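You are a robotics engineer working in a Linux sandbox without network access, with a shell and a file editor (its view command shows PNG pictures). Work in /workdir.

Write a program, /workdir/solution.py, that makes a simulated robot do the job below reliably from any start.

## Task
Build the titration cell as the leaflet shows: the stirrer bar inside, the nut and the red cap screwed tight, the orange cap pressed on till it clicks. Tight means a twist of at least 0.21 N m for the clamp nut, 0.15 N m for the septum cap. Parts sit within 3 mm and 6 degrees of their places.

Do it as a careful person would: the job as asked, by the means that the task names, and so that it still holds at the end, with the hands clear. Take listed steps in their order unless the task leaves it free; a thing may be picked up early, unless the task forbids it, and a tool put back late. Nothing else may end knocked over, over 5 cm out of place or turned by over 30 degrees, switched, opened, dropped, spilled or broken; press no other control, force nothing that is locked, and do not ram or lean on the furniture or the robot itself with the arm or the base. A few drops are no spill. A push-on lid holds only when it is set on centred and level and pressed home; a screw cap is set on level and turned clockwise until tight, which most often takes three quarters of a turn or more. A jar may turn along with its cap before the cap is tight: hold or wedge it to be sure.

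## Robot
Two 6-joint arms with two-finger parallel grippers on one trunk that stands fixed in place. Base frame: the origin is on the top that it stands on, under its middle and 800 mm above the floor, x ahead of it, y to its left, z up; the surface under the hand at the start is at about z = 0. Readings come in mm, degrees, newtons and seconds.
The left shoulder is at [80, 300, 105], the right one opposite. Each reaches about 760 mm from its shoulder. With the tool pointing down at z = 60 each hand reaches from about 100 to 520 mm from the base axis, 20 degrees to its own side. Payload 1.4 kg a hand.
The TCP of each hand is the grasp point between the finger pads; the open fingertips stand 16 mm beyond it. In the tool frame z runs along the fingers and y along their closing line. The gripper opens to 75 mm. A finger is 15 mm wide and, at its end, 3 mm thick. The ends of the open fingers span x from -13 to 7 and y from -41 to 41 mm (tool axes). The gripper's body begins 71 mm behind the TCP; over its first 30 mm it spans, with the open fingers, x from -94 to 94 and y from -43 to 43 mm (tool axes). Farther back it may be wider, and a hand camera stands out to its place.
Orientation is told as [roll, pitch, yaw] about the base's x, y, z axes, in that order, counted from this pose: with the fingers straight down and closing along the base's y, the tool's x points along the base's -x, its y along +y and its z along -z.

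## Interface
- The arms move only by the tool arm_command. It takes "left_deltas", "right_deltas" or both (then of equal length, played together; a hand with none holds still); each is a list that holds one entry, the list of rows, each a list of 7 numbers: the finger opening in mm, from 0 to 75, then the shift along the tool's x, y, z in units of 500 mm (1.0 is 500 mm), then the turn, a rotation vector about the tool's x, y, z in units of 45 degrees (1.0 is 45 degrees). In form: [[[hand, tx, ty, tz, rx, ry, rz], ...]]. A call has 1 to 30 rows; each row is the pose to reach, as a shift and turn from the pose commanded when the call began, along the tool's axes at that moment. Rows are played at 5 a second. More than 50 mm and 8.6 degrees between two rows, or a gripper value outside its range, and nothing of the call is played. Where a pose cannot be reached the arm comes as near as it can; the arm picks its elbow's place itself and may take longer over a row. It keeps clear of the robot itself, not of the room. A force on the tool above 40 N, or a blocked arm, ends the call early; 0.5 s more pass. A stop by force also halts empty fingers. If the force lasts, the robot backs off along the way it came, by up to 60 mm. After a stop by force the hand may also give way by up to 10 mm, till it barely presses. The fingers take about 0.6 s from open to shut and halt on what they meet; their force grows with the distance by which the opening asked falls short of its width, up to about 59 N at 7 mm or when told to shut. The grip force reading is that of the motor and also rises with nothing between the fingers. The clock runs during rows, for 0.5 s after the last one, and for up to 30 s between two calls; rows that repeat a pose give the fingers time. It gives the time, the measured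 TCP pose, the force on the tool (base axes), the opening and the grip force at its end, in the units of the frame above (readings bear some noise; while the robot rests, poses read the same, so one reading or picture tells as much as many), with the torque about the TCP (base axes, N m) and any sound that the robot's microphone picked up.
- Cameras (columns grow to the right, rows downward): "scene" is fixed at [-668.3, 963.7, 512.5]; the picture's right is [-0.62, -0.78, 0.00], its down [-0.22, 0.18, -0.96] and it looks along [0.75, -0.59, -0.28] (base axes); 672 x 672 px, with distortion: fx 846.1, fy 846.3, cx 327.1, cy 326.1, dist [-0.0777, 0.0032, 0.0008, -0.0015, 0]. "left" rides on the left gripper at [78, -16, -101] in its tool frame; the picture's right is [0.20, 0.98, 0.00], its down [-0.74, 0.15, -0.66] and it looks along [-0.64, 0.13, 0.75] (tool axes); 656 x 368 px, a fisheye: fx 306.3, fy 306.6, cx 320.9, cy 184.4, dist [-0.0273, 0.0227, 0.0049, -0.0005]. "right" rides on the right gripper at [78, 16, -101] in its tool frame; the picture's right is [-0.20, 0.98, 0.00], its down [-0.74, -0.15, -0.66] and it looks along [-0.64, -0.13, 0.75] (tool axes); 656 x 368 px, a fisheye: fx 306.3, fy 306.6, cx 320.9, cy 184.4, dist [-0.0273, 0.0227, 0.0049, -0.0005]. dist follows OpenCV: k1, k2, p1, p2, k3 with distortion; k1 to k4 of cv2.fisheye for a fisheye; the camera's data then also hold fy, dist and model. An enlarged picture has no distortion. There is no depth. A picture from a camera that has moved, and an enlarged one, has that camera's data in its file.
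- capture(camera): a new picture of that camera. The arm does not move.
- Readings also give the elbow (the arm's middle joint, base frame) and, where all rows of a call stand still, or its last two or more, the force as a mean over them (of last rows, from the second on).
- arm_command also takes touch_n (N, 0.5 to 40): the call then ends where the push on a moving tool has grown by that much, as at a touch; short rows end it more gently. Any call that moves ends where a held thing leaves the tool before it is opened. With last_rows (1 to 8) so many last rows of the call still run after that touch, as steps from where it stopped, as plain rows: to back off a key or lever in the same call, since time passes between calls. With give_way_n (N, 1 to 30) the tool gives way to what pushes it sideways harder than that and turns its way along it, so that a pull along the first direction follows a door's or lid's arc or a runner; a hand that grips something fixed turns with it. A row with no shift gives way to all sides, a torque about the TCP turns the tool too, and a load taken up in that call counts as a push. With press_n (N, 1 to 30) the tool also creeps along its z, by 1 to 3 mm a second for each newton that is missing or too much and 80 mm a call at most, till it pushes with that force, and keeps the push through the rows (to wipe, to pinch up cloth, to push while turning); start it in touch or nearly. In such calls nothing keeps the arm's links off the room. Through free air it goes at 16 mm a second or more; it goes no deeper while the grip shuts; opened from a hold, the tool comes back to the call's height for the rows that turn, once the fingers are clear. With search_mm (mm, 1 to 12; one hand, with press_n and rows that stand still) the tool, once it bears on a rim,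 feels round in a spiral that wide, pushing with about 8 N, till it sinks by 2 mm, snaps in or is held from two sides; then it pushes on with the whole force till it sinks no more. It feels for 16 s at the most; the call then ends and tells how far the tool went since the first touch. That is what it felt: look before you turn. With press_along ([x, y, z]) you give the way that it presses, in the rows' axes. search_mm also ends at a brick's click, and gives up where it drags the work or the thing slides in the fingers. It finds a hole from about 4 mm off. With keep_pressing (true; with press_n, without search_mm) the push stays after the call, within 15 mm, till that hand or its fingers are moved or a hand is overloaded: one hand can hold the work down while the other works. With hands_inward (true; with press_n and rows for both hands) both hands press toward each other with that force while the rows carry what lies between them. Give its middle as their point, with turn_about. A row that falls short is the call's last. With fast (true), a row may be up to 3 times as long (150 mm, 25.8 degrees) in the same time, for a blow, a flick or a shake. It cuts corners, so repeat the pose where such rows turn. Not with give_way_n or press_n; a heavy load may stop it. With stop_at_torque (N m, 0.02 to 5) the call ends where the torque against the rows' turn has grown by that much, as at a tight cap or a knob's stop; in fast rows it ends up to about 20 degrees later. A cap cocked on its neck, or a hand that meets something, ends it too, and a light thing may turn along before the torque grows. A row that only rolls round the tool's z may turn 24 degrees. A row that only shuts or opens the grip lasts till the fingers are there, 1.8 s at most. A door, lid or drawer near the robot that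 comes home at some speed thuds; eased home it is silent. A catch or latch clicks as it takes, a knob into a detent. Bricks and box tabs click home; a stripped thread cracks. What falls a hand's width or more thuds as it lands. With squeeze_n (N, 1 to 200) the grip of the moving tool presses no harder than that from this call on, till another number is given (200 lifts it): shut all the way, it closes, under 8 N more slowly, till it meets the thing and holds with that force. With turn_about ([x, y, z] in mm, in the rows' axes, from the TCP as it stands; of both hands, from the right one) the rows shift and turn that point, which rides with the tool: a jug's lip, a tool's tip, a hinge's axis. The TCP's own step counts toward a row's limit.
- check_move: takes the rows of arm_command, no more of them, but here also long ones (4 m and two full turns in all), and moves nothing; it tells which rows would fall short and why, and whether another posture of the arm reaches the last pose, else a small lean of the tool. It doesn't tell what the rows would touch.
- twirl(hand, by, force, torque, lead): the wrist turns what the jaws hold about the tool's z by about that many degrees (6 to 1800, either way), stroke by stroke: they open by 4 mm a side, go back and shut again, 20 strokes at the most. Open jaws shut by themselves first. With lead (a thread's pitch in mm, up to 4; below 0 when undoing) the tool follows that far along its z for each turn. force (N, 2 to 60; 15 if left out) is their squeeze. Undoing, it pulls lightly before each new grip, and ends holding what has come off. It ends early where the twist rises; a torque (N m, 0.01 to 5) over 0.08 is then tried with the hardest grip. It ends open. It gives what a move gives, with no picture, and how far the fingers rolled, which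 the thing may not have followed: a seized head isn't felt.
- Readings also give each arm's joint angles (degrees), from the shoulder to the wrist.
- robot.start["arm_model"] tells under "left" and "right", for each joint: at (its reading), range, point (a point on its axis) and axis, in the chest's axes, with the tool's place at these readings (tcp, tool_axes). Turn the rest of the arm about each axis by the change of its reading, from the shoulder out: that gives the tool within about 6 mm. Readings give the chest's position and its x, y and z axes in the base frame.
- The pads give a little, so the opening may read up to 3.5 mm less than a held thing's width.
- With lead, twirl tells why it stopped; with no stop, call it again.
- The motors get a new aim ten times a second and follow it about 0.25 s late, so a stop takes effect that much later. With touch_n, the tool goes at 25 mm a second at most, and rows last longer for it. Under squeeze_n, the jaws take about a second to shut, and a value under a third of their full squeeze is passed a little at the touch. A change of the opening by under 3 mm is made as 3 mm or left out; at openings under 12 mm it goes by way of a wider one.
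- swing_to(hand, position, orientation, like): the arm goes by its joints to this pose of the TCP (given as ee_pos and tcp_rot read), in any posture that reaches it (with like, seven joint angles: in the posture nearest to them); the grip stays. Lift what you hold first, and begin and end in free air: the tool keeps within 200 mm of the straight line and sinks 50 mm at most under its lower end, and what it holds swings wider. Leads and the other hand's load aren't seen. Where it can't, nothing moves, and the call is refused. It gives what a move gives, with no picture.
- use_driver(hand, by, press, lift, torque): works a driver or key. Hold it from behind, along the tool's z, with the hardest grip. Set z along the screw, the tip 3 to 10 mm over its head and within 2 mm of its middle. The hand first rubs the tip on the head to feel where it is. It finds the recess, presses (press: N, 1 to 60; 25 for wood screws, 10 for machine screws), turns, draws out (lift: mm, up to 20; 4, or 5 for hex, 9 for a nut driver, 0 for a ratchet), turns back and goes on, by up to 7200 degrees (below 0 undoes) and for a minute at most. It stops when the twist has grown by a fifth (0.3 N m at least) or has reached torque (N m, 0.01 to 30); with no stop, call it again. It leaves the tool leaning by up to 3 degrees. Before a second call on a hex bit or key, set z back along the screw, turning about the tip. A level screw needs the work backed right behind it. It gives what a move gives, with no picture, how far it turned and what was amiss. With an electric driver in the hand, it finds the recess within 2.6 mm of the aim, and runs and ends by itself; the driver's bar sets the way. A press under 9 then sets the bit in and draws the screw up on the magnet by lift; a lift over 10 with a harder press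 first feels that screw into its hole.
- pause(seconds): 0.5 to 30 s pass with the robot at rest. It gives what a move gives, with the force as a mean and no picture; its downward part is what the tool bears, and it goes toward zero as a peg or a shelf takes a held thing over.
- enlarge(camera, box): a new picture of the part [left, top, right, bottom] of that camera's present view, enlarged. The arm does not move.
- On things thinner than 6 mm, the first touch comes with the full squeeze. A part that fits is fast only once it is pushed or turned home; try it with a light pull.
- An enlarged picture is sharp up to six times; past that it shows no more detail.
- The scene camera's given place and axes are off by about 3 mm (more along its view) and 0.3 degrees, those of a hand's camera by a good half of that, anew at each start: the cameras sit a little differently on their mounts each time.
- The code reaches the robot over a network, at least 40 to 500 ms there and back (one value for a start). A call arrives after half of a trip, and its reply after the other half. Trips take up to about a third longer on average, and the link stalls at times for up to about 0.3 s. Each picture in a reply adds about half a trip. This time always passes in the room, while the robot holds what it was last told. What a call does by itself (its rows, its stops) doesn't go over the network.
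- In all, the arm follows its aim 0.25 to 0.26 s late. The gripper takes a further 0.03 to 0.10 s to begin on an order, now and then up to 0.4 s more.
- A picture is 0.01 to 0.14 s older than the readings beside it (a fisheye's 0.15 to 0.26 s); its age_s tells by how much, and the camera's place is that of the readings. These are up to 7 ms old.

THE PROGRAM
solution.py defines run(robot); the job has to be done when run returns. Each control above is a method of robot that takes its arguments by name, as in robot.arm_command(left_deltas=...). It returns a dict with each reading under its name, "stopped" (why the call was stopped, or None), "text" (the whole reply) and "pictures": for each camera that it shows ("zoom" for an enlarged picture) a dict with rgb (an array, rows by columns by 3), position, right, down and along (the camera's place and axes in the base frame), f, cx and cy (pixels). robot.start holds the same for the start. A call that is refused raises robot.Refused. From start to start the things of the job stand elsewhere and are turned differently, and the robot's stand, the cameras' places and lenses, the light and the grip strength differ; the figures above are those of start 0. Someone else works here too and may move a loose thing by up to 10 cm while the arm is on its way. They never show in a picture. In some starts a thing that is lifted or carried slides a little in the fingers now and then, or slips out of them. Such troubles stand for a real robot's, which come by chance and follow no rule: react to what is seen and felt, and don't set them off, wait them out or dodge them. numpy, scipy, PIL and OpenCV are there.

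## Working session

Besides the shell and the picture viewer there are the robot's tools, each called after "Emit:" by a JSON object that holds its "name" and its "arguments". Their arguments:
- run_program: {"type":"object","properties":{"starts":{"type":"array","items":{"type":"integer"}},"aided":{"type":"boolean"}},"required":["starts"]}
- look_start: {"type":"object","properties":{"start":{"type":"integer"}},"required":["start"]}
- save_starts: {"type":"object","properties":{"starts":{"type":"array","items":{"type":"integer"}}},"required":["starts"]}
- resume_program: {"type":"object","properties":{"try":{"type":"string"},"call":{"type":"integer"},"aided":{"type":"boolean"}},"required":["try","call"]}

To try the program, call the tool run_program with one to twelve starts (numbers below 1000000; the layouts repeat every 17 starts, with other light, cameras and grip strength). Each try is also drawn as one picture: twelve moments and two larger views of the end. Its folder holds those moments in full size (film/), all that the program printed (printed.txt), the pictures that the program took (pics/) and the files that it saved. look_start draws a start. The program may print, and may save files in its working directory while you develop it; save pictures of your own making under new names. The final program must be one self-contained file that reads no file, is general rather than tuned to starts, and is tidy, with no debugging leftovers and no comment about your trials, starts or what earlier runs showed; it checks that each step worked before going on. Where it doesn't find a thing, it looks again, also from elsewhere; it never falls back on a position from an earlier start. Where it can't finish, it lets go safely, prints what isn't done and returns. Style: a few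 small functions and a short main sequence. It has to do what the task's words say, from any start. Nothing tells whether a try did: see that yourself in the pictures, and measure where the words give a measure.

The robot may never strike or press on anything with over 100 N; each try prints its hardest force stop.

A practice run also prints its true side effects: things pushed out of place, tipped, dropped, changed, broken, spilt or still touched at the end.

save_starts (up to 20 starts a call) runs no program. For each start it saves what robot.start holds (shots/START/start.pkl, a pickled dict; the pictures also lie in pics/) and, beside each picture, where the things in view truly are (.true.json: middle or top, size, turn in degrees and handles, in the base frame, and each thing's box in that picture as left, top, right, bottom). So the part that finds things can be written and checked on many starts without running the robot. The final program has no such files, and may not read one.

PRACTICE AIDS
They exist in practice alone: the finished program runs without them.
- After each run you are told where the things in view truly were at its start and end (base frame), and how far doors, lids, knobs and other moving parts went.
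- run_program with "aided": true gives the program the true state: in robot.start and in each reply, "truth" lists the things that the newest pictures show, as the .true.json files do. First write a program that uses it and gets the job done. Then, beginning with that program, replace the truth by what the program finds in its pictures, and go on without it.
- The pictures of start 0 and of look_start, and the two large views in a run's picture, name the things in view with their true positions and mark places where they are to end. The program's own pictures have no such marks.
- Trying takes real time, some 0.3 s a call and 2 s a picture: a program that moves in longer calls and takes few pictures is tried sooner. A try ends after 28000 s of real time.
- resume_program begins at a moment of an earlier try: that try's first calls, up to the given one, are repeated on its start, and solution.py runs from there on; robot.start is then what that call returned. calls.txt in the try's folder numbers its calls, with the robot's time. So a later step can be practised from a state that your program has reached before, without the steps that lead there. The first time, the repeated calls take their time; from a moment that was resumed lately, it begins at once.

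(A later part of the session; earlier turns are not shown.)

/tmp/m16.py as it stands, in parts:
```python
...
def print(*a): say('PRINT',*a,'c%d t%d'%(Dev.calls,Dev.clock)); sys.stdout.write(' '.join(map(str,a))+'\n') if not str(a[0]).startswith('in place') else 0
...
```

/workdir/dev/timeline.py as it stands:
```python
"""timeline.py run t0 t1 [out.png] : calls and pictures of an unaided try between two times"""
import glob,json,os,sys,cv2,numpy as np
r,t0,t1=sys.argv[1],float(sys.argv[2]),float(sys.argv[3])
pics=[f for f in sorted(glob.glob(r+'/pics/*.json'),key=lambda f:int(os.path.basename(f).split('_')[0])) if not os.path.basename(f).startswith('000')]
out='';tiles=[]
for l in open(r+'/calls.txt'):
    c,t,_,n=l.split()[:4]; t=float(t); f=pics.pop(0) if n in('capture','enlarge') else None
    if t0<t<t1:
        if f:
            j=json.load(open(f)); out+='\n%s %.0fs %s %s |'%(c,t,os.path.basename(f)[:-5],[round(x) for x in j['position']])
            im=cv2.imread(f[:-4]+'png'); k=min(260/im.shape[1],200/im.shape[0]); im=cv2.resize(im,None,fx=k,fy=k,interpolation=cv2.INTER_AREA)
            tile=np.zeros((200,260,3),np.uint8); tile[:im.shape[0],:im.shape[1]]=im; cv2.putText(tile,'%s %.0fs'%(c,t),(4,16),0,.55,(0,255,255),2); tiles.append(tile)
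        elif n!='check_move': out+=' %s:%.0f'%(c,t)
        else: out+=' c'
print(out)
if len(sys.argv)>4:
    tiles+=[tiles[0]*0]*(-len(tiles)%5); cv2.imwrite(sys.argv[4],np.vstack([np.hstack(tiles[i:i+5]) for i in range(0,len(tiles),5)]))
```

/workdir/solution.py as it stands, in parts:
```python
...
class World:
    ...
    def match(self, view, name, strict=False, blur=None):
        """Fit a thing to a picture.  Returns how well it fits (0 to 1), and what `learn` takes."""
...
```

Emit:
{"name": "run_program", "arguments": {"starts": [453,454,455,456,457,458,459,460,461,462]}}

```text
start 453: the program ran to its end; ended at 2737 s after 1203 calls; force stops 0; side effects: none; picture: runs/040_start453/film.png
truly, at the start (base frame, mm): titration stand middle [194.0, -93.0, 67.0], turned -78.0 degrees; cell lid middle [135.0, 100.0, 24.0], turned 6.0 degrees; stirrer bar middle [357.0, -451.0, 15.0], turned 150.0 degrees; septum middle [299.0, -494.0, 8.0], turned 65.0 degrees; yellow stopper middle [352.0, -90.0, 16.0], turned 129.0 degrees; blue indicator electrode middle [406.0, -329.0, 65.0], turned -84.0 degrees; green generator electrode middle [333.0, 9.0, 49.0], turned -91.0 degrees; drying tube middle [412.0, -384.0, 69.0], turned -84.0 degrees; clamp nut middle [284.0, 76.0, 9.0], turned -75.0 degrees; septum cap middle [398.0, -144.0, 11.0], turned -2.0 degrees; drying tube cap middle [345.0, -171.0, 8.0], turned 96.0 degrees; leaflet middle [508.0, 224.0, 133.0], turned -88.0 degrees; stopper holder middle [210.0, -340.0, 11.0], turned -90.0 degrees; electrode holder middle [406.0, -329.0, 25.0], turned -84.0 degrees
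truly, at the end (base frame, mm): titration stand middle [194.0, -93.0, 67.0], turned -78.0 degrees; cell lid middle [200.0, -92.0, 129.0], turned -78.0 degrees; stirrer bar middle [179.0, -103.0, 50.0], turned -27.0 degrees; septum middle [154.0, -101.0, 154.0], turned -173.0 degrees; yellow stopper middle [209.0, -112.0, 140.0], turned 142.0 degrees; blue indicator electrode middle [200.0, -69.0, 121.0], turned -13.0 degrees; green generator electrode middle [185.0, -95.0, 121.0], turned -151.0 degrees; drying tube middle [185.0, -96.0, 189.0], turned -13.0 degrees; clamp nut middle [249.0, -82.0, 135.0], turned -100.0 degrees; septum cap middle [154.0, -101.0, 155.0], turned -8.0 degrees; drying tube cap middle [185.0, -96.0, 219.0], turned 110.0 degrees; stopper holder middle [210.0, -340.0, 11.0], turned -90.0 degrees; electrode holder middle [406.0, -329.0, 25.0], turned -84.0 degrees; leaflet middle [508.0, 224.0, 133.0], turned -88.0 degrees
in place: stirrer bar
in place: lid
tight: clamp nut, 0.41 N m
in place: clamp nut
in place: septum
tight: red cap, 0.37 N m
in place: red cap
in place: yellow stopper
in place: blue electrode
in place: green electrode
in place: drying tube
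clicked: orange cap
in place: orange cap

start 454: the program ran to its end; ended at 2340 s after 1242 calls; force stops 0; side effects: none; picture: runs/040_start454/film.png
truly, at the start (base frame, mm): titration stand middle [286.0, 29.0, 67.0], turned -44.0 degrees; cell lid middle [318.0, 304.0, 24.0], turned 124.0 degrees; stirrer bar middle [461.0, -25.0, 15.0], turned -77.0 degrees; septum middle [320.0, -211.0, 8.0], turned 17.0 degrees; yellow stopper middle [511.0, -164.0, 16.0], turned 140.0 degrees; blue indicator electrode middle [372.0, -182.0, 65.0], turned -87.0 degrees; green generator electrode middle [457.0, -276.0, 49.0], turned 105.0 degrees; drying tube middle [375.0, -238.0, 69.0], turned -87.0 degrees; clamp nut middle [435.0, 300.0, 9.0], turned 108.0 degrees; drying tube cap middle [448.0, -87.0, 8.0], turned 14.0 degrees; electrode holder middle [372.0, -182.0, 25.0], turned -87.0 degrees; leaflet middle [579.0, 350.0, 133.0], turned -90.0 degrees; stopper holder middle [260.0, -190.0, 11.0], turned -90.0 degrees
truly, at the end (base frame, mm): titration stand middle [286.0, 29.0, 67.0], turned -44.0 degrees; cell lid middle [291.0, 33.0, 129.0], turned -43.0 degrees; stirrer bar middle [289.0, 27.0, 50.0], turned -105.0 degrees; yellow stopper middle [310.0, 21.0, 140.0], turned -174.0 degrees; blue indicator electrode middle [278.0, 51.0, 121.0], turned -51.0 degrees; green generator electrode middle [280.0, 21.0, 121.0], turned 170.0 degrees; drying tube middle [280.0, 21.0, 189.0], turned -42.0 degrees; clamp nut middle [325.0, 69.0, 135.0], turned 78.0 degrees; septum cap middle [258.0, -1.0, 155.0], turned 71.0 degrees; drying tube cap middle [280.0, 21.0, 219.0], turned -30.0 degrees; stopper holder middle [260.0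, -190.0, 11.0], turned -90.0 degrees; electrode holder middle [372.0, -182.0, 25.0], turned -87.0 degrees; leaflet middle [579.0, 350.0, 133.0], turned -90.0 degrees
in place: stirrer bar
in place: lid
tight: clamp nut, 0.39 N m
in place: clamp nut
in place: septum
tight: red cap, 0.36 N m
in place: red cap
in place: yellow stopper
in place: blue electrode
in place: green electrode
in place: drying tube
clicked: orange cap
in place: orange cap

start 455: the program ran to its end; ended at 2494 s after 1224 calls; force stops 0; side effects: none; picture: runs/040_start455/film.png
truly, at the start (base frame, mm): titration stand middle [327.0, -81.0, 67.0], turned -19.0 degrees; cell lid middle [152.0, 135.0, 24.0], turned 50.0 degrees; stirrer bar middle [296.0, -345.0, 15.0], turned -105.0 degrees; septum middle [299.0, -290.0, 8.0], turned 36.0 degrees; yellow stopper middle [517.0, -480.0, 16.0], turned 116.0 degrees; green generator electrode middle [123.0, -171.0, 49.0], turned -58.0 degrees; clamp nut middle [392.0, 67.0, 9.0], turned 37.0 degrees; septum cap middle [289.0, 51.0, 11.0], turned -93.0 degrees; drying tube cap middle [355.0, -285.0, 8.0], turned -78.0 degrees; stopper holder middle [260.0, -390.0, 11.0], turned -90.0 degrees; leaflet middle [569.0, 121.0, 133.0], turned -90.0 degrees; electrode holder middle [468.0, -358.0, 25.0], turned -67.0 degrees
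truly, at the end (base frame, mm): titration stand middle [327.0, -81.0, 67.0], turned -19.0 degrees; cell lid middle [329.0, -75.0, 129.0], turned -19.0 degrees; stirrer bar middle [318.0, -98.0, 50.0], turned -47.0 degrees; septum middle [313.0, -120.0, 154.0], turned 65.0 degrees; yellow stopper middle [351.0, -78.0, 140.0], turned 156.0 degrees; blue indicator electrode middle [309.0, -64.0, 121.0], turned -16.0 degrees; green generator electrode middle [324.0, -90.0, 121.0], turned -17.0 degrees; drying tube middle [324.0, -90.0, 189.0], turned -4.0 degrees; clamp nut middle [345.0, -28.0, 135.0], turned 40.0 degrees; septum cap middle [314.0, -120.0, 155.0], turned -126.0 degrees; drying tube cap middle [324.0, -90.0, 219.0], turned -67.0 degrees; stopper holder middle [260.0, -390.0, 11.0], turned -90.0 degrees; electrode holder middle [468.0, -358.0, 25.0], turned -67.0 degrees
in place: stirrer bar
in place: lid
tight: clamp nut, 0.39 N m
in place: clamp nut
in place: septum
tight: red cap, 0.40 N m
in place: red cap
in place: yellow stopper
in place: blue electrode
in place: green electrode
in place: drying tube
clicked: orange cap
in place: orange cap

start 456: the program ran to its end; ended at 2538 s after 1215 calls; force stops 0; side effects: none; picture: runs/040_start456/film.png
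truly, at the start (base frame, mm): titration stand middle [437.0, 98.0, 67.0], turned 87.0 degrees; cell lid middle [220.0, 379.0, 24.0], turned 22.0 degrees; stirrer bar middle [307.0, -114.0, 15.0], turned 164.0 degrees; septum middle [460.0, -73.0, 8.0], turned 22.0 degrees; yellow stopper middle [378.0, -190.0, 16.0], turned 9.0 degrees; blue indicator electrode middle [386.0, -74.0, 65.0], turned -102.0 degrees; green generator electrode middle [326.0, -207.0, 49.0], turned -21.0 degrees; drying tube middle [374.0, -129.0, 69.0], turned -102.0 degrees; clamp nut middle [367.0, 435.0, 9.0], turned 111.0 degrees; septum cap middle [370.0, 232.0, 11.0], turned -39.0 degrees; drying tube cap middle [285.0, 94.0, 8.0], turned -75.0 degrees; leaflet middle [542.0, 485.0, 133.0], turned -95.0 degrees; electrode holder middle [386.0, -74.0, 25.0], turned -102.0 degrees; stopper holder middle [260.0, -90.0, 11.0], turned -90.0 degrees
truly, at the end (base frame, mm): titration stand middle [437.0, 97.0, 67.0], turned 87.0 degrees; cell lid middle [431.0, 97.0, 129.0], turned 86.0 degrees; stirrer bar middle [456.0, 93.0, 50.0], turned -115.0 degrees; septum middle [478.0, 94.0, 154.0], turned 60.0 degrees; yellow stopper middle [428.0, 119.0, 140.0], turned 147.0 degrees; blue indicator electrode middle [425.0, 75.0, 121.0], turned -85.0 degrees; green generator electrode middle [447.0, 96.0, 121.0], turned 67.0 degrees; drying tube middle [447.0, 96.0, 189.0], turned -77.0 degrees; clamp nut middle [381.0, 100.0, 135.0], turned 97.0 degrees; septum cap middle [477.0, 94.0, 155.0], turned -55.0 degrees; drying tube cap middle [447.0, 96.0, 219.0], turned -75.0 degrees; leaflet middle [542.0, 485.0, 133.0], turned -95.0 degrees
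in place: stirrer bar
in place: lid
tight: clamp nut, 0.39 N m
in place: clamp nut
in place: septum
tight: red cap, 0.37 N m
in place: red cap
in place: yellow stopper
in place: blue electrode
in place: green electrode
in place: drying tube
clicked: orange cap
in place: orange cap

start 457: the program ran to its end; ended at 3091 s after 1354 calls; force stops 0; side effects: none; picture: runs/040_start457/film.png
truly, at the start (base frame, mm): titration stand middle [233.0, -198.0, 67.0], turned -84.0 degrees; cell lid middle [197.0, -12.0, 24.0], turned -51.0 degrees; stirrer bar middle [319.0, -327.0, 15.0], turned -105.0 degrees; septum middle [469.0, -361.0, 8.0], turned -158.0 degrees; yellow stopper middle [200.0, -496.0, 16.0], turned 152.0 degrees; blue indicator electrode middle [436.0, -254.0, 65.0], turned -107.0 degrees; green generator electrode middle [440.0, -115.0, 49.0], turned -29.0 degrees; drying tube middle [419.0, -307.0, 69.0], turned -107.0 degrees; clamp nut middle [253.0, 121.0, 9.0], turned 35.0 degrees; septum cap middle [379.0, 189.0, 11.0], turned -142.0 degrees; drying tube cap middle [78.0, 95.0, 8.0], turned 159.0 degrees; electrode holder middle [436.0, -254.0, 25.0], turned -107.0 degrees; leaflet middle [516.0, 176.0, 133.0], turned -88.0 degrees; stopper holder middle [260.0, -390.0, 11.0], turned -90.0 degrees
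truly, at the end (base frame, mm): titration stand middle [233.0, -199.0, 67.0], turned -84.0 degrees; cell lid middle [240.0, -198.0, 129.0], turned -84.0 degrees; stirrer bar middle [220.0, -201.0, 50.0], turned -96.0 degrees; septum middle [193.0, -203.0, 154.0], turned -153.0 degrees; yellow stopper middle [246.0, -220.0, 140.0], turned -154.0 degrees; blue indicator electrode middle [242.0, -176.0, 121.0], turned -113.0 degrees; green generator electrode middle [224.0, -199.0, 121.0], turned -2.0 degrees; drying tube middle [224.0, -200.0, 189.0], turned -83.0 degrees; clamp nut middle [289.0, -193.0, 135.0], turned -1.0 degrees; septum cap middle [193.0, -203.0, 155.0], turned 174.0 degrees; drying tube cap middle [224.0, -200.0, 219.0], turned 135.0 degrees; stopper holder middle [260.0, -390.0, 11.0], turned -90.0 degrees; electrode holder middle [436.0, -254.0, 25.0], turned -107.0 degrees
in place: stirrer bar
in place: lid
no room to turn the clamp nut
tight: clamp nut, 0.44 N m
in place: clamp nut
in place: septum
tight: red cap, 0.37 N m
in place: red cap
in place: yellow stopper
in place: blue electrode
in place: green electrode
in place: drying tube
clicked: orange cap
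in place: orange cap

start 458: the program ran to its end; ended at 2404 s after 1143 calls; force stops 0; side effects: none; picture: runs/040_start458/film.png
truly, at the start (base frame, mm): titration stand middle [291.0, 29.0, 67.0], turned -83.0 degrees; cell lid middle [138.0, 447.0, 24.0], turned 47.0 degrees; stirrer bar middle [412.0, -124.0, 15.0], turned -92.0 degrees; septum middle [442.0, -31.0, 8.0], turned -141.0 degrees; yellow stopper middle [414.0, -362.0, 16.0], turned 128.0 degrees; blue indicator electrode middle [468.0, -190.0, 65.0], turned -101.0 degrees; green generator electrode middle [121.0, -184.0, 49.0], turned -155.0 degrees; drying tube middle [457.0, -245.0, 69.0], turned -101.0 degrees; clamp nut middle [318.0, 158.0, 9.0], turned -3.0 degrees; septum cap middle [340.0, 387.0, 11.0], turned -144.0 degrees; drying tube cap middle [285.0, 345.0, 8.0], turned -146.0 degrees; electrode holder middle [468.0, -190.0, 25.0], turned -101.0 degrees; leaflet middle [583.0, 323.0, 133.0], turned -90.0 degrees; stopper holder middle [260.0, -190.0, 11.0], turned -90.0 degrees
truly, at the end (base frame, mm): titration stand middle [291.0, 29.0, 67.0], turned -83.0 degrees; cell lid middle [297.0, 29.0, 129.0], turned -82.0 degrees; stirrer bar middle [273.0, 25.0, 50.0], turned -35.0 degrees; septum middle [251.0, 23.0, 154.0], turned -101.0 degrees; yellow stopper middle [304.0, 8.0, 140.0], turned -135.0 degrees; blue indicator electrode middle [298.0, 51.0, 121.0], turned -63.0 degrees; green generator electrode middle [282.0, 27.0, 121.0], turned -158.0 degrees; drying tube middle [282.0, 27.0, 189.0], turned -54.0 degrees; clamp nut middle [347.0, 36.0, 135.0], turned -2.0 degrees; septum cap middle [251.0, 23.0, 155.0], turned 152.0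 degrees; drying tube cap middle [282.0, 27.0, 219.0], turned 153.0 degrees; stopper holder middle [260.0, -190.0, 11.0], turned -90.0 degrees; leaflet middle [583.0, 323.0, 133.0], turned -90.0 degrees
in place: stirrer bar
in place: lid
tight: clamp nut, 0.42 N m
in place: clamp nut
in place: septum
tight: red cap, 0.35 N m
in place: red cap
in place: yellow stopper
in place: blue electrode
in place: green electrode
in place: drying tube
clicked: orange cap
in place: orange cap

start 459: the program ran to its end; ended at 2415 s after 1252 calls; force stops 0; side effects: none; picture: runs/040_start459/film.png
truly, at the start (base frame, mm): titration stand middle [320.0, 26.0, 67.0], turned 175.0 degrees; cell lid middle [239.0, 266.0, 24.0], turned 118.0 degrees; stirrer bar middle [191.0, 136.0, 15.0], turned -168.0 degrees; septum middle [388.0, -332.0, 8.0], turned -74.0 degrees; yellow stopper middle [517.0, -110.0, 16.0], turned -107.0 degrees; blue indicator electrode middle [352.0, -202.0, 65.0], turned -87.0 degrees; green generator electrode middle [468.0, 102.0, 49.0], turned -169.0 degrees; drying tube middle [355.0, -258.0, 69.0], turned -87.0 degrees; clamp nut middle [182.0, 448.0, 9.0], turned 175.0 degrees; septum cap middle [315.0, 411.0, 11.0], turned 129.0 degrees; drying tube cap middle [196.0, -39.0, 8.0], turned -54.0 degrees; electrode holder middle [352.0, -202.0, 25.0], turned -87.0 degrees; leaflet middle [565.0, 360.0, 133.0], turned -86.0 degrees; stopper holder middle [260.0, -190.0, 11.0], turned -90.0 degrees
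truly, at the end (base frame, mm): titration stand middle [320.0, 26.0, 67.0], turned 175.0 degrees; cell lid middle [320.0, 20.0, 129.0], turned 175.0 degrees; stirrer bar middle [333.0, 43.0, 50.0], turned 34.0 degrees; yellow stopper middle [298.0, 18.0, 140.0], turned -92.0 degrees; blue indicator electrode middle [342.0, 14.0, 121.0], turned -60.0 degrees; green generator electrode middle [321.0, 36.0, 121.0], turned 168.0 degrees; drying tube middle [321.0, 36.0, 189.0], turned -42.0 degrees; clamp nut middle [316.0, -30.0, 135.0], turned -6.0 degrees; septum cap middle [324.0, 67.0, 155.0], turned 65.0 degrees; drying tube cap middle [321.0, 36.0, 219.0], turned -35.0 degrees; electrode holder middle [352.0, -202.0, 25.0], turned -87.0 degrees; leaflet middle [565.0, 360.0, 133.0], turned -86.0 degrees; stopper holder middle [260.0, -190.0, 11.0], turned -90.0 degrees
in place: stirrer bar
in place: lid
tight: clamp nut, 0.40 N m
in place: clamp nut
in place: septum
tight: red cap, 0.33 N m
in place: red cap
in place: yellow stopper
in place: blue electrode
in place: green electrode
in place: drying tube
clicked: orange cap
in place: orange cap

start 460: the program ran to its end; ended at 2454 s after 1165 calls; force stops 0; side effects: none; picture: runs/040_start460/film.png
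truly, at the start (base frame, mm): titration stand middle [173.0, -11.0, 67.0], turned 117.0 degrees; cell lid middle [331.0, 177.0, 24.0], turned -115.0 degrees; stirrer bar middle [301.0, -155.0, 15.0], turned -35.0 degrees; septum middle [438.0, -400.0, 8.0], turned -64.0 degrees; yellow stopper middle [545.0, -362.0, 16.0], turned -105.0 degrees; blue indicator electrode middle [391.0, -239.0, 65.0], turned -75.0 degrees; green generator electrode middle [519.0, -276.0, 49.0], turned 161.0 degrees; drying tube middle [406.0, -293.0, 69.0], turned -75.0 degrees; clamp nut middle [449.0, 243.0, 9.0], turned -92.0 degrees; septum cap middle [280.0, 390.0, 11.0], turned 50.0 degrees; drying tube cap middle [291.0, 294.0, 8.0], turned -4.0 degrees; electrode holder middle [391.0, -239.0, 25.0], turned -75.0 degrees; stopper holder middle [260.0, -290.0, 11.0], turned -90.0 degrees; leaflet middle [583.0, 218.0, 133.0], turned -90.0 degrees
truly, at the end (base frame, mm): titration stand middle [173.0, -10.0, 67.0], turned 117.0 degrees; cell lid middle [167.0, -13.0, 129.0], turned 117.0 degrees; septum middle [208.0, 8.0, 154.0], turned -11.0 degrees; blue indicator electrode middle [174.0, -35.0, 121.0], turned -16.0 degrees; green generator electrode middle [181.0, -6.0, 121.0], turned -153.0 degrees; drying tube middle [181.0, -6.0, 189.0], turned -8.0 degrees; clamp nut middle [123.0, -36.0, 135.0], turned 172.0 degrees; septum cap middle [209.0, 8.0, 155.0], turned -98.0 degrees; drying tube cap middle [181.0, -6.0, 219.0], turned -107.0 degrees; stopper holder middle [260.0, -290.0, 11.0], turned -90.0 degrees; electrode holder middle [391.0, -239.0, 25.0], turned -75.0 degrees
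in place: stirrer bar
in place: lid
tight: clamp nut, 0.41 N m
in place: clamp nut
in place: septum
tight: red cap, 0.34 N m
in place: red cap
in place: yellow stopper
in place: blue electrode
in place: green electrode
in place: drying tube
clicked: orange cap
in place: orange cap

start 461: the program ran to its end; ended at 1743 s after 597 calls; force stops 0; side effects: none; picture: runs/040_start461/film.png
truly, at the start (base frame, mm): titration stand middle [340.0, 150.0, 67.0], turned -90.0 degrees; cell lid middle [287.0, 553.0, 24.0], turned -121.0 degrees; stirrer bar middle [447.0, 149.0, 15.0], turned -32.0 degrees; septum middle [434.0, -2.0, 8.0], turned 132.0 degrees; yellow stopper middle [453.0, -150.0, 16.0], turned -166.0 degrees; blue indicator electrode middle [381.0, -110.0, 65.0], turned -91.0 degrees; green generator electrode middle [129.0, -179.0, 49.0], turned -71.0 degrees; drying tube middle [380.0, -166.0, 69.0], turned -91.0 degrees; clamp nut middle [222.0, 217.0, 9.0], turned -77.0 degrees; septum cap middle [263.0, 299.0, 11.0], turned -78.0 degrees; drying tube cap middle [375.0, 41.0, 8.0], turned -56.0 degrees; electrode holder middle [381.0, -110.0, 25.0], turned -91.0 degrees; leaflet middle [563.0, 464.0, 133.0], turned -85.0 degrees; stopper holder middle [260.0, -90.0, 11.0], turned -90.0 degrees
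truly, at the end (base frame, mm): titration stand middle [340.0, 150.0, 67.0], turned -90.0 degrees; cell lid middle [347.0, 150.0, 129.0], turned -90.0 degrees; stirrer bar middle [321.0, 155.0, 50.0], turned -118.0 degrees; septum middle [434.0, -2.0, 8.0], turned 132.0 degrees; yellow stopper middle [453.0, -150.0, 16.0], turned -166.0 degrees; blue indicator electrode middle [381.0, -110.0, 65.0], turned -91.0 degrees; green generator electrode middle [129.0, -179.0, 49.0], turned -71.0 degrees; drying tube middle [380.0, -166.0, 69.0], turned -91.0 degrees; clamp nut middle [396.0, 145.0, 138.0], turned -38.0 degrees; septum cap middle [263.0, 299.0, 11.0], turned -78.0 degrees; drying tube cap middle [375.0, 41.0, 8.0], turned -56.0 degrees; leaflet middle [563.0, 464.0, 133.0], turned -85.0 degrees
in place: stirrer bar
in place: lid
the clamp nut is not seen on its thread
the clamp nut is lost; not done: clamp nut, septum, red cap, yellow stopper, blue electrode, green electrode, drying tube, orange cap

start 462: the program ran to its end; ended at 3451 s after 1771 calls; force stops 0; side effects: none; picture: runs/040_start462/film.png
truly, at the start (base frame, mm): titration stand middle [413.0, -133.0, 67.0], turned 46.0 degrees; cell lid middle [164.0, -134.0, 24.0], turned 110.0 degrees; stirrer bar middle [174.0, -418.0, 15.0], turned -109.0 degrees; septum middle [170.0, -309.0, 8.0], turned 16.0 degrees; yellow stopper middle [262.0, -258.0, 16.0], turned 120.0 degrees; blue indicator electrode middle [355.0, -371.0, 65.0], turned -105.0 degrees; green generator electrode middle [362.0, 50.0, 49.0], turned 25.0 degrees; drying tube middle [340.0, -425.0, 69.0], turned -105.0 degrees; clamp nut middle [-1.0, 147.0, 9.0], turned -30.0 degrees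; septum cap middle [296.0, 45.0, 11.0], turned -119.0 degrees; drying tube cap middle [265.0, 229.0, 8.0], turned 47.0 degrees; leaflet middle [516.0, 239.0, 133.0], turned -88.0 degrees; electrode holder middle [355.0, -371.0, 25.0], turned -105.0 degrees; stopper holder middle [210.0, -340.0, 11.0], turned -90.0 degrees
truly, at the end (base frame, mm): titration stand middle [413.0, -133.0, 67.0], turned 46.0 degrees; cell lid middle [409.0, -129.0, 129.0], turned 46.0 degrees; stirrer bar middle [418.0, -150.0, 50.0], turned 116.0 degrees; septum middle [442.0, -162.0, 154.0], turned -46.0 degrees; yellow stopper middle [422.0, -111.0, 140.0], turned -152.0 degrees; blue indicator electrode middle [391.0, -142.0, 121.0], turned -69.0 degrees; green generator electrode middle [421.0, -140.0, 121.0], turned -18.0 degrees; drying tube middle [421.0, -141.0, 189.0], turned -56.0 degrees; clamp nut middle [373.0, -94.0, 135.0], turned 22.0 degrees; septum cap middle [443.0, -162.0, 155.0], turned -125.0 degrees; drying tube cap middle [421.0, -141.0, 219.0], turned 5.0 degrees; electrode holder middle [355.0, -371.0, 25.0], turned -105.0 degrees; stopper holder middle [210.0, -340.0, 11.0], turned -90.0 degrees; leaflet middle [516.0, 239.0, 133.0], turned -88.0 degrees
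in place: stirrer bar
in place: lid
the clamp nut is not where it was
the left hand does not get at the clamp nut
tight: clamp nut, 0.37 N m
in place: clamp nut
in place: septum
tight: red cap, 0.33 N m
in place: red cap
in place: yellow stopper
in place: blue electrode
in place: green electrode
in place: drying tube
clicked: orange cap
in place: orange cap
```

```bash
cd /workdir; python3 dev/timeline.py runs/040_start461 900 1260 /tmp/tl.png | cut -c1-150 | tail -45
```

```text
359 900s 410_zoom [248, 318, 109] | 360:902 361:904
362 904s 413_zoom [249, 317, 96] | 363:906 364:909
365 909s 416_zoom [247, 317, 129] | c 367:919 368:922
369 922s 421_zoom [248, 317, 130] | c 371:934 372:938 373:940 374:941 375:942 376:944
377 944s 429_zoom [256, -87, 237] |
378 947s 430_zoom [296, 177, 245] | 379:950 380:951 381:952 382:954 383:955
384 956s 436_zoom [257, -87, 237] |
385 957s 437_zoom [293, 178, 239] | 386:959 387:960 388:962 389:963 390:965
391 965s 443_zoom [257, -87, 237] |
392 966s 444_zoom [295, 178, 237] | 393:969 394:971 395:973
396 974s 449_zoom [257, -87, 237] |
397 975s 450_zoom [296, 177, 232] | c 399:984 400:986 401:988 402:992 403:994 404:1000
405 1000s 458_zoom [326, 72, 231] | 406:1004 407:1007 c 409:1016 410:1018 411:1019 c 413:1032
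414 1033s 468_zoom [83, 95, 205] | c 416:1043 c 418:1051
419 1052s 473_zoom [172, -165, 230] | c 421:1063
422 1064s 476_zoom [262, -308, 219] | c 424:1070 c 426:1079
427 1080s 481_zoom [196, 106, 262] | c 429:1094
430 1094s 485_zoom [302, 326, 262] | c 432:1106
433 1107s 488_left [170, 302, 267] |
434 1109s 489_zoom [170, 302, 267] |
435 1112s 490_zoom [170, 302, 267] |
436 1115s 491_zoom [170, 302, 267] | c 438:1131
439 1131s 494_left [161, 36, 219] | c 441:1148 442:1150
443 1150s 499_left [288, 367, 213] |
444 1151s 500_zoom [288, 367, 213] | c 446:1164
447 1165s 503_left [119, 194, 266] |
448 1166s 504_zoom [119, 194, 266] | c 450:1178
451 1178s 507_left [104, 92, 219] | c 453:1194
454 1194s 510_left [368, 348, 216] |
455 1196s 511_zoom [368, 348, 216] | c 457:1210
458 1210s 515_left [179, 272, 252] | c 460:1225
461 1225s 518_left [348, 128, 219] |
462 1226s 519_zoom [348, 128, 219] |
463 1229s 520_zoom [348, 128, 219] |
464 1233s 521_zoom [348, 128, 219] | c 466:1248
467 1248s 524_left [149, 56, 216] | c
```

```bash
cd /workdir; cat dev/mont.py | head -20; P=runs/040_start461/pics; python3 - <<'EOF'
import cv2,numpy as np
P='/workdir/runs/040_start461/pics/'
T=[]
for n in ['443_zoom','444_zoom','449_zoom','450_zoom','458_zoom','468_zoom','481_zoom','485_zoom']:
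    im=cv2.imread(P+n+'.png'); im=cv2.resize(im,(420,420),interpolation=cv2.INTER_AREA); cv2.putText(im,n,(4,18),0,.6,(0,255,255),2); T.append(im)
cv2.imwrite('/tmp/m.png',np.vstack([np.hstack(T[:4]),np.hstack(T[4:])]))
EOF
```

```text
import sys, cv2, numpy as np
def mont(files,out,cols=2,scale=1.0,gamma=1.0):
    ims=[cv2.imread(f) if isinstance(f,str) else f for f in files]
    h=max(i.shape[0] for i in ims); w=max(i.shape[1] for i in ims)
    ims=[cv2.copyMakeBorder(i,0,h-i.shape[0],0,w-i.shape[1],cv2.BORDER_CONSTANT) for i in ims]
    while len(ims)%cols: ims.append(np.zeros_like(ims[0]))
    m=np.vstack([np.hstack(ims[i:i+cols]) for i in range(0,len(ims),cols)])
    if scale!=1: m=cv2.resize(m,None,fx=scale,fy=scale,interpolation=cv2.INTER_AREA if scale<1 else cv2.INTER_CUBIC)
    if gamma!=1: m=(255*(m/255.)**gamma).astype(np.uint8)
    cv2.imwrite(out,m)
if __name__=='__main__':
    mont(sys.argv[5:],sys.argv[1],int(sys.argv[2]),float(sys.argv[3]),float(sys.argv[4]))
```

View /tmp/m.png

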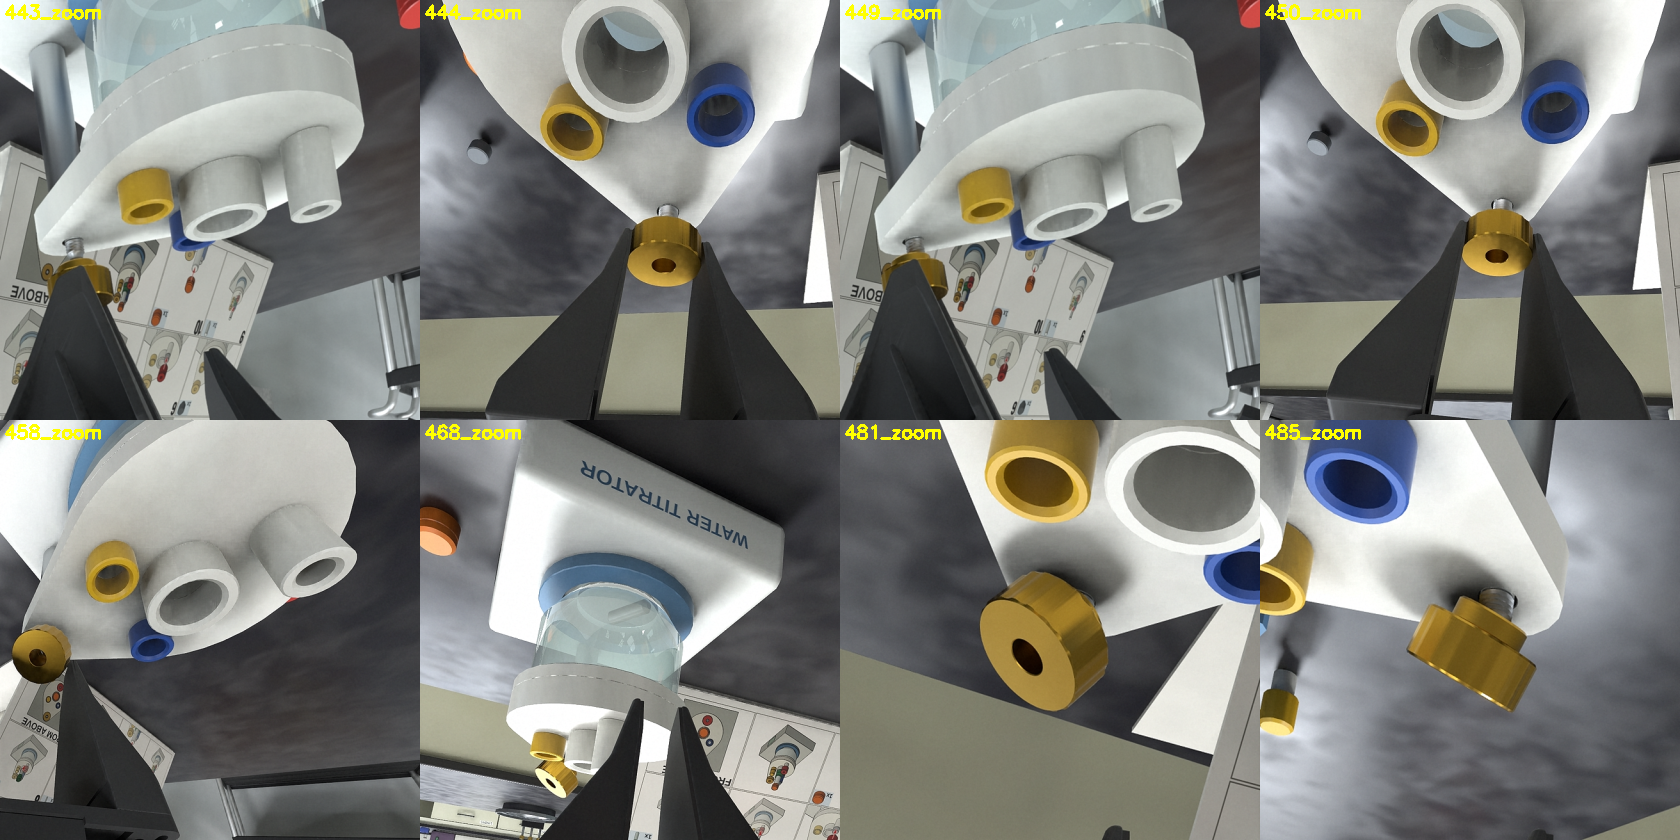

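```bash
cd /workdir
python3 - <<'EOF'
import glob,re,numpy as np
rows={'clamp nut':[], 'red cap':[]}
for f in sorted(glob.glob('/workdir/runs/0[23]*/log.txt')):
    name=None; al=None
    for l in open(f):
        if l.startswith('== '): name=l[3:].rsplit(' ',1)[0]; al=None
        m=re.match(r'\s+(align|push_home True) c\d+ off seat \[(.*?)\] tilt (\S+)',l)
        if m and name in rows:
            v=np.array(m[2].split(),float)
            if m[1]=='align': al=v
            elif al is not None: rows[name].append((np.hypot(*v[:2]),v[2],float(m[3]),np.hypot(*al[:2]),f[14:26]))
for n,r in rows.items():
    print(n,len(r)); print(' beside',np.sort([x[0] for x in r]).round(1)); print(' over',np.sort([x[1] for x in r]).round(1)); print(' tilt',np.sort([x[2] for x in r]).round(1))
EOF
cat dev/lib.py | head -40; sed -n 1,60p src/40_vision.py; cat runs/040_start461/pics/450_zoom.json
```

```text
clamp nut 42
 beside [0.  0.1 0.1 0.1 0.1 0.1 0.2 0.2 0.2 0.2 0.2 0.2 0.3 0.3 0.3 0.3 0.3 0.3
 0.4 0.4 0.4 0.4 0.4 0.4 0.4 0.4 0.4 0.5 0.5 0.6 0.6 0.6 0.6 0.7 0.7 0.7
 0.8 0.8 0.8 0.9 1.  1.8]
 over [3.6 7.3 7.4 7.4 7.4 7.4 7.4 7.5 7.5 7.5 7.5 7.5 7.5 7.5 7.5 7.5 7.5 7.6
 7.6 7.6 7.6 7.6 7.6 7.7 7.7 7.7 7.7 7.7 7.7 7.7 7.7 7.7 7.7 7.8 7.8 7.8
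 7.8 7.8 7.8 7.9 7.9 7.9]
 tilt [0.1 0.1 0.1 0.1 0.1 0.1 0.2 0.2 0.2 0.2 0.3 0.3 0.3 0.3 0.3 0.3 0.3 0.3
 0.4 0.4 0.4 0.4 0.4 0.4 0.4 0.5 0.5 0.5 0.5 0.6 0.6 0.7 0.7 0.7 0.7 0.8
 0.8 0.9 0.9 0.9 1.  1. ]
red cap 37
 beside [0.  0.  0.1 0.1 0.1 0.1 0.1 0.1 0.1 0.1 0.1 0.1 0.2 0.2 0.2 0.2 0.2 0.2
 0.2 0.2 0.2 0.2 0.2 0.2 0.3 0.3 0.3 0.3 0.3 0.4 0.4 0.4 0.4 0.4 0.4 0.5
 0.7]
 over [4.1 4.1 4.1 4.2 4.2 4.2 4.2 4.2 4.2 4.2 4.2 4.2 4.2 4.2 4.2 4.2 4.2 4.3
 4.3 4.3 4.3 4.3 4.3 4.3 4.3 4.3 4.3 4.3 4.3 4.3 4.3 4.3 4.4 4.4 4.4 4.4
 4.5]
 tilt [0.  0.  0.1 0.1 0.1 0.2 0.2 0.2 0.2 0.2 0.2 0.2 0.2 0.3 0.3 0.3 0.3 0.3
 0.3 0.4 0.4 0.4 0.4 0.4 0.5 0.5 0.5 0.5 0.5 0.5 0.5 0.6 0.6 0.6 0.6 0.8
 0.9]
import glob, json, pickle, sys
sys.path.insert(0,'/workdir/dev')
for _f in sorted(glob.glob(__import__('os').environ.get('SRC','/workdir/src')+'/*.py')):
    exec(compile(open(_f).read(),_f,'exec'))
exec(compile(open('/workdir/dev/devtools.py').read(),'devtools','exec'))
from mont import mont
np.set_printoptions(precision=2,suppress=True,linewidth=160)
def loadpic(stem):
    p=json.load(open(stem+'.json')); p['rgb']=cv2.imread(stem+'.png')[:,:,::-1].copy(); return p
def shape_report(items,solids,blur=0.3,free=(1,1,1,1),minn=15):
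    """items: [(view,T)] -> per circle / wall least-squares corrections"""
    acc={}
    for view,T in items:
        eye=carry(inv(T),view.eye); scale=view.scale(T[:3,3]); R=T[:3,:3]
        for si,s in enumerate(solids):
            for gi,(p,al,out) in enumerate(s.edges(eye,max(0.7,3/scale))):
                P=carry(T,p); uv=view.project(P); keep=view.inside(uv)
                keep[keep]=~hidden(view.eye,carry(T,p+.2*out)[keep],[(solids,T)]+view.screens)
                if keep.sum()<1: continue
                p,al,P,uv,out=p[keep],al[keep],P[keep],uv[keep],out[keep]
                nr=unit(view.project(P+.1*al@R.T)-uv)[:,::-1]*[1,-1]; sg=max(blur*scale,.9)
                off,cl=view.crossings(uv,nr,int(3*sg)+1); pull=cl*np.exp(-.5*(off/sg)**2)
                j=pull.argmax(1); ii=np.arange(len(j)); miss=off[ii,j]; w=pull[ii,j]
                a=np.einsum('nij,nj->ni',view.slopes(P),nr)@R
                if isinstance(s,Lathe):
                    rad=unit((p-s.at)*[1,1,0]); key=(si,'c',*s.profile[s.corners[gi]]) if gi<len(s.corners) else (si,'w',round(float(norm((p-s.at)[:,:2],axis=1).mean()),1),round(float(p[:,2].mean())))
                else: continue
                J=np.c_[(a*rad).sum(1),a[:,2],a[:,0],a[:,1]]*free
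                acc.setdefault(key,[]).append(np.c_[J,miss,w])
    for key in sorted(acc):
        A=np.vstack(acc[key]); J,m,w=A[:,:4],A[:,4],A[:,5]
        if len(A)<minn: continue
        x=np.linalg.solve(J.T@(J*w[:,None])+np.eye(4)*30,J.T@(w*m))
        print(key[0],key[1],'%5.1f %5.1f'%key[2:],'n%5d found %.2f'%(len(A),w.mean()),'dr,dz,dx,dy',x.round(2))
EXTRA={0:{'stirrer bar':(400,-80)},4:{'stirrer bar':(430,-330)},7:{'stirrer bar':(400,-250)},8:{'septum':(400,-380)}}
def true_world(s):
    from lay import layout
    w=World(pickle.load(open(f'/workdir/shots/{s%17}/start.pkl','rb')))
    for t in layout(s).values(): w.put(*truth_pose(t),spread(1,1))
    for n,p in EXTRA.get(s%17,{}).items(): w.put(n,pose([*p,0]),spread(1,1))

# ---------------------------------------------------------------- pictures and edge fitting

class View:
    """One picture with its camera, and the bodies that may stand in the way."""

    def __init__(self, picture, camera=None):
        axes = np.c_[picture["right"], picture["down"], picture["along"]]
        self.T = pose(picture["position"], Rotation.from_matrix(axes).as_matrix())
        self.lens, self.rgb, self.camera, self.screens = picture, picture["rgb"], camera, []
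        self.size = np.array(self.rgb.shape[1::-1])
        self.smooth = cv2.GaussianBlur(self.rgb.astype(np.float32), (0, 0), 0.9)
        sample = self.smooth[::3, ::3]
        self.cast = np.median((sample + 4) / (sample.mean(2, keepdims=True) + 4), axis=(0, 1))
        self.grain = max(2.5, 2.5 * np.percentile(norm(self.smooth[::3, 2::3] - self.smooth[::3, :-2:3], axis=2), 40))

    @property
    def eye(self):
        return self.T[:3, 3]

    def project(self, points):
        p = (np.asarray(points) - self.eye) @ self.T[:3, :3]
        xy, k = p[..., :2] / np.maximum(p[..., 2:], 1e-3), self.lens.get("dist")
        if self.lens.get("model") == "fisheye":
            t = np.arctan2(norm(p[..., :2], axis=-1, keepdims=True), p[..., 2:])
            xy = unit(p[..., :2]) * t * np.polyval([*k[3::-1], 1], np.minimum(t, 1.5) ** 2)
        elif k is not None:
            x, y, r2 = xy[..., 0], xy[..., 1], np.minimum((xy ** 2).sum(-1), 2.5)
            scale = 1 + k[0] * r2 + k[1] * r2 ** 2 + k[4] * r2 ** 3
            xy = np.stack([x * scale + 2 * k[2] * x * y + k[3] * (r2 + 2 * x * x),
                           y * scale + 2 * k[3] * x * y + k[2] * (r2 + 2 * y * y)], -1)
        f = self.lens["f"]
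        return xy * [f, self.lens.get("fy", f)] + [self.lens["cx"] - 0.5, self.lens["cy"] - 0.5]

    def slopes(self, points):
        """Pixels per mm for shifts of the points along x, y and z, as (n, 3, 2)."""
        return (self.project(points[:, None] + 0.1 * np.eye(3)) - self.project(points)[:, None]) * 10

    def scale(self, point):
        """Pixels per mm across the line of sight at a point."""
        return np.sqrt(np.linalg.svd(self.slopes(np.array([point]))[0])[1].prod()) + 1e-6

    def inside(self, uv, margin=3):
        return ((uv > margin) & (uv < self.size - margin)).all(-1)

    def shown(self, points):
        """The share of some points that lie in the picture with nothing in front of them."""
        return np.mean(self.inside(self.project(points)) & ~hidden(self.eye, points, self.screens))

    def outline(self, solids, T, step):
        """The edges of a body that show in this picture: points, pixels, normals in the picture."""
        eye = carry(inv(T), self.eye)
        points, along, out = (np.vstack(x) for x in zip(*(e for s in solids for e in s.edges(eye, step))))
        probes, points = carry(T, points + 0.2 * out), carry(T, points)
        uv = self.project(points)
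        keep = self.inside(uv)
        keep[keep] = ~hidden(self.eye, probes[keep], [(solids, T)] + self.screens)
        tangent = unit(self.project(points[keep] + 0.1 * along[keep] @ T[:3, :3].T) - uv[keep])
        return points[keep], uv[keep], tangent[:, ::-1] * [1, -1]

{"position": [295.6, 176.7, 231.6], "right": [0.2143, 0.9743, -0.0703], "down": [0.5498, -0.0609, 0.8331], "along": [0.8074, -0.2172, -0.5487], "f": 546.3, "cx": 367.1, "cy": 433.5, "age_s": 0.177}
```

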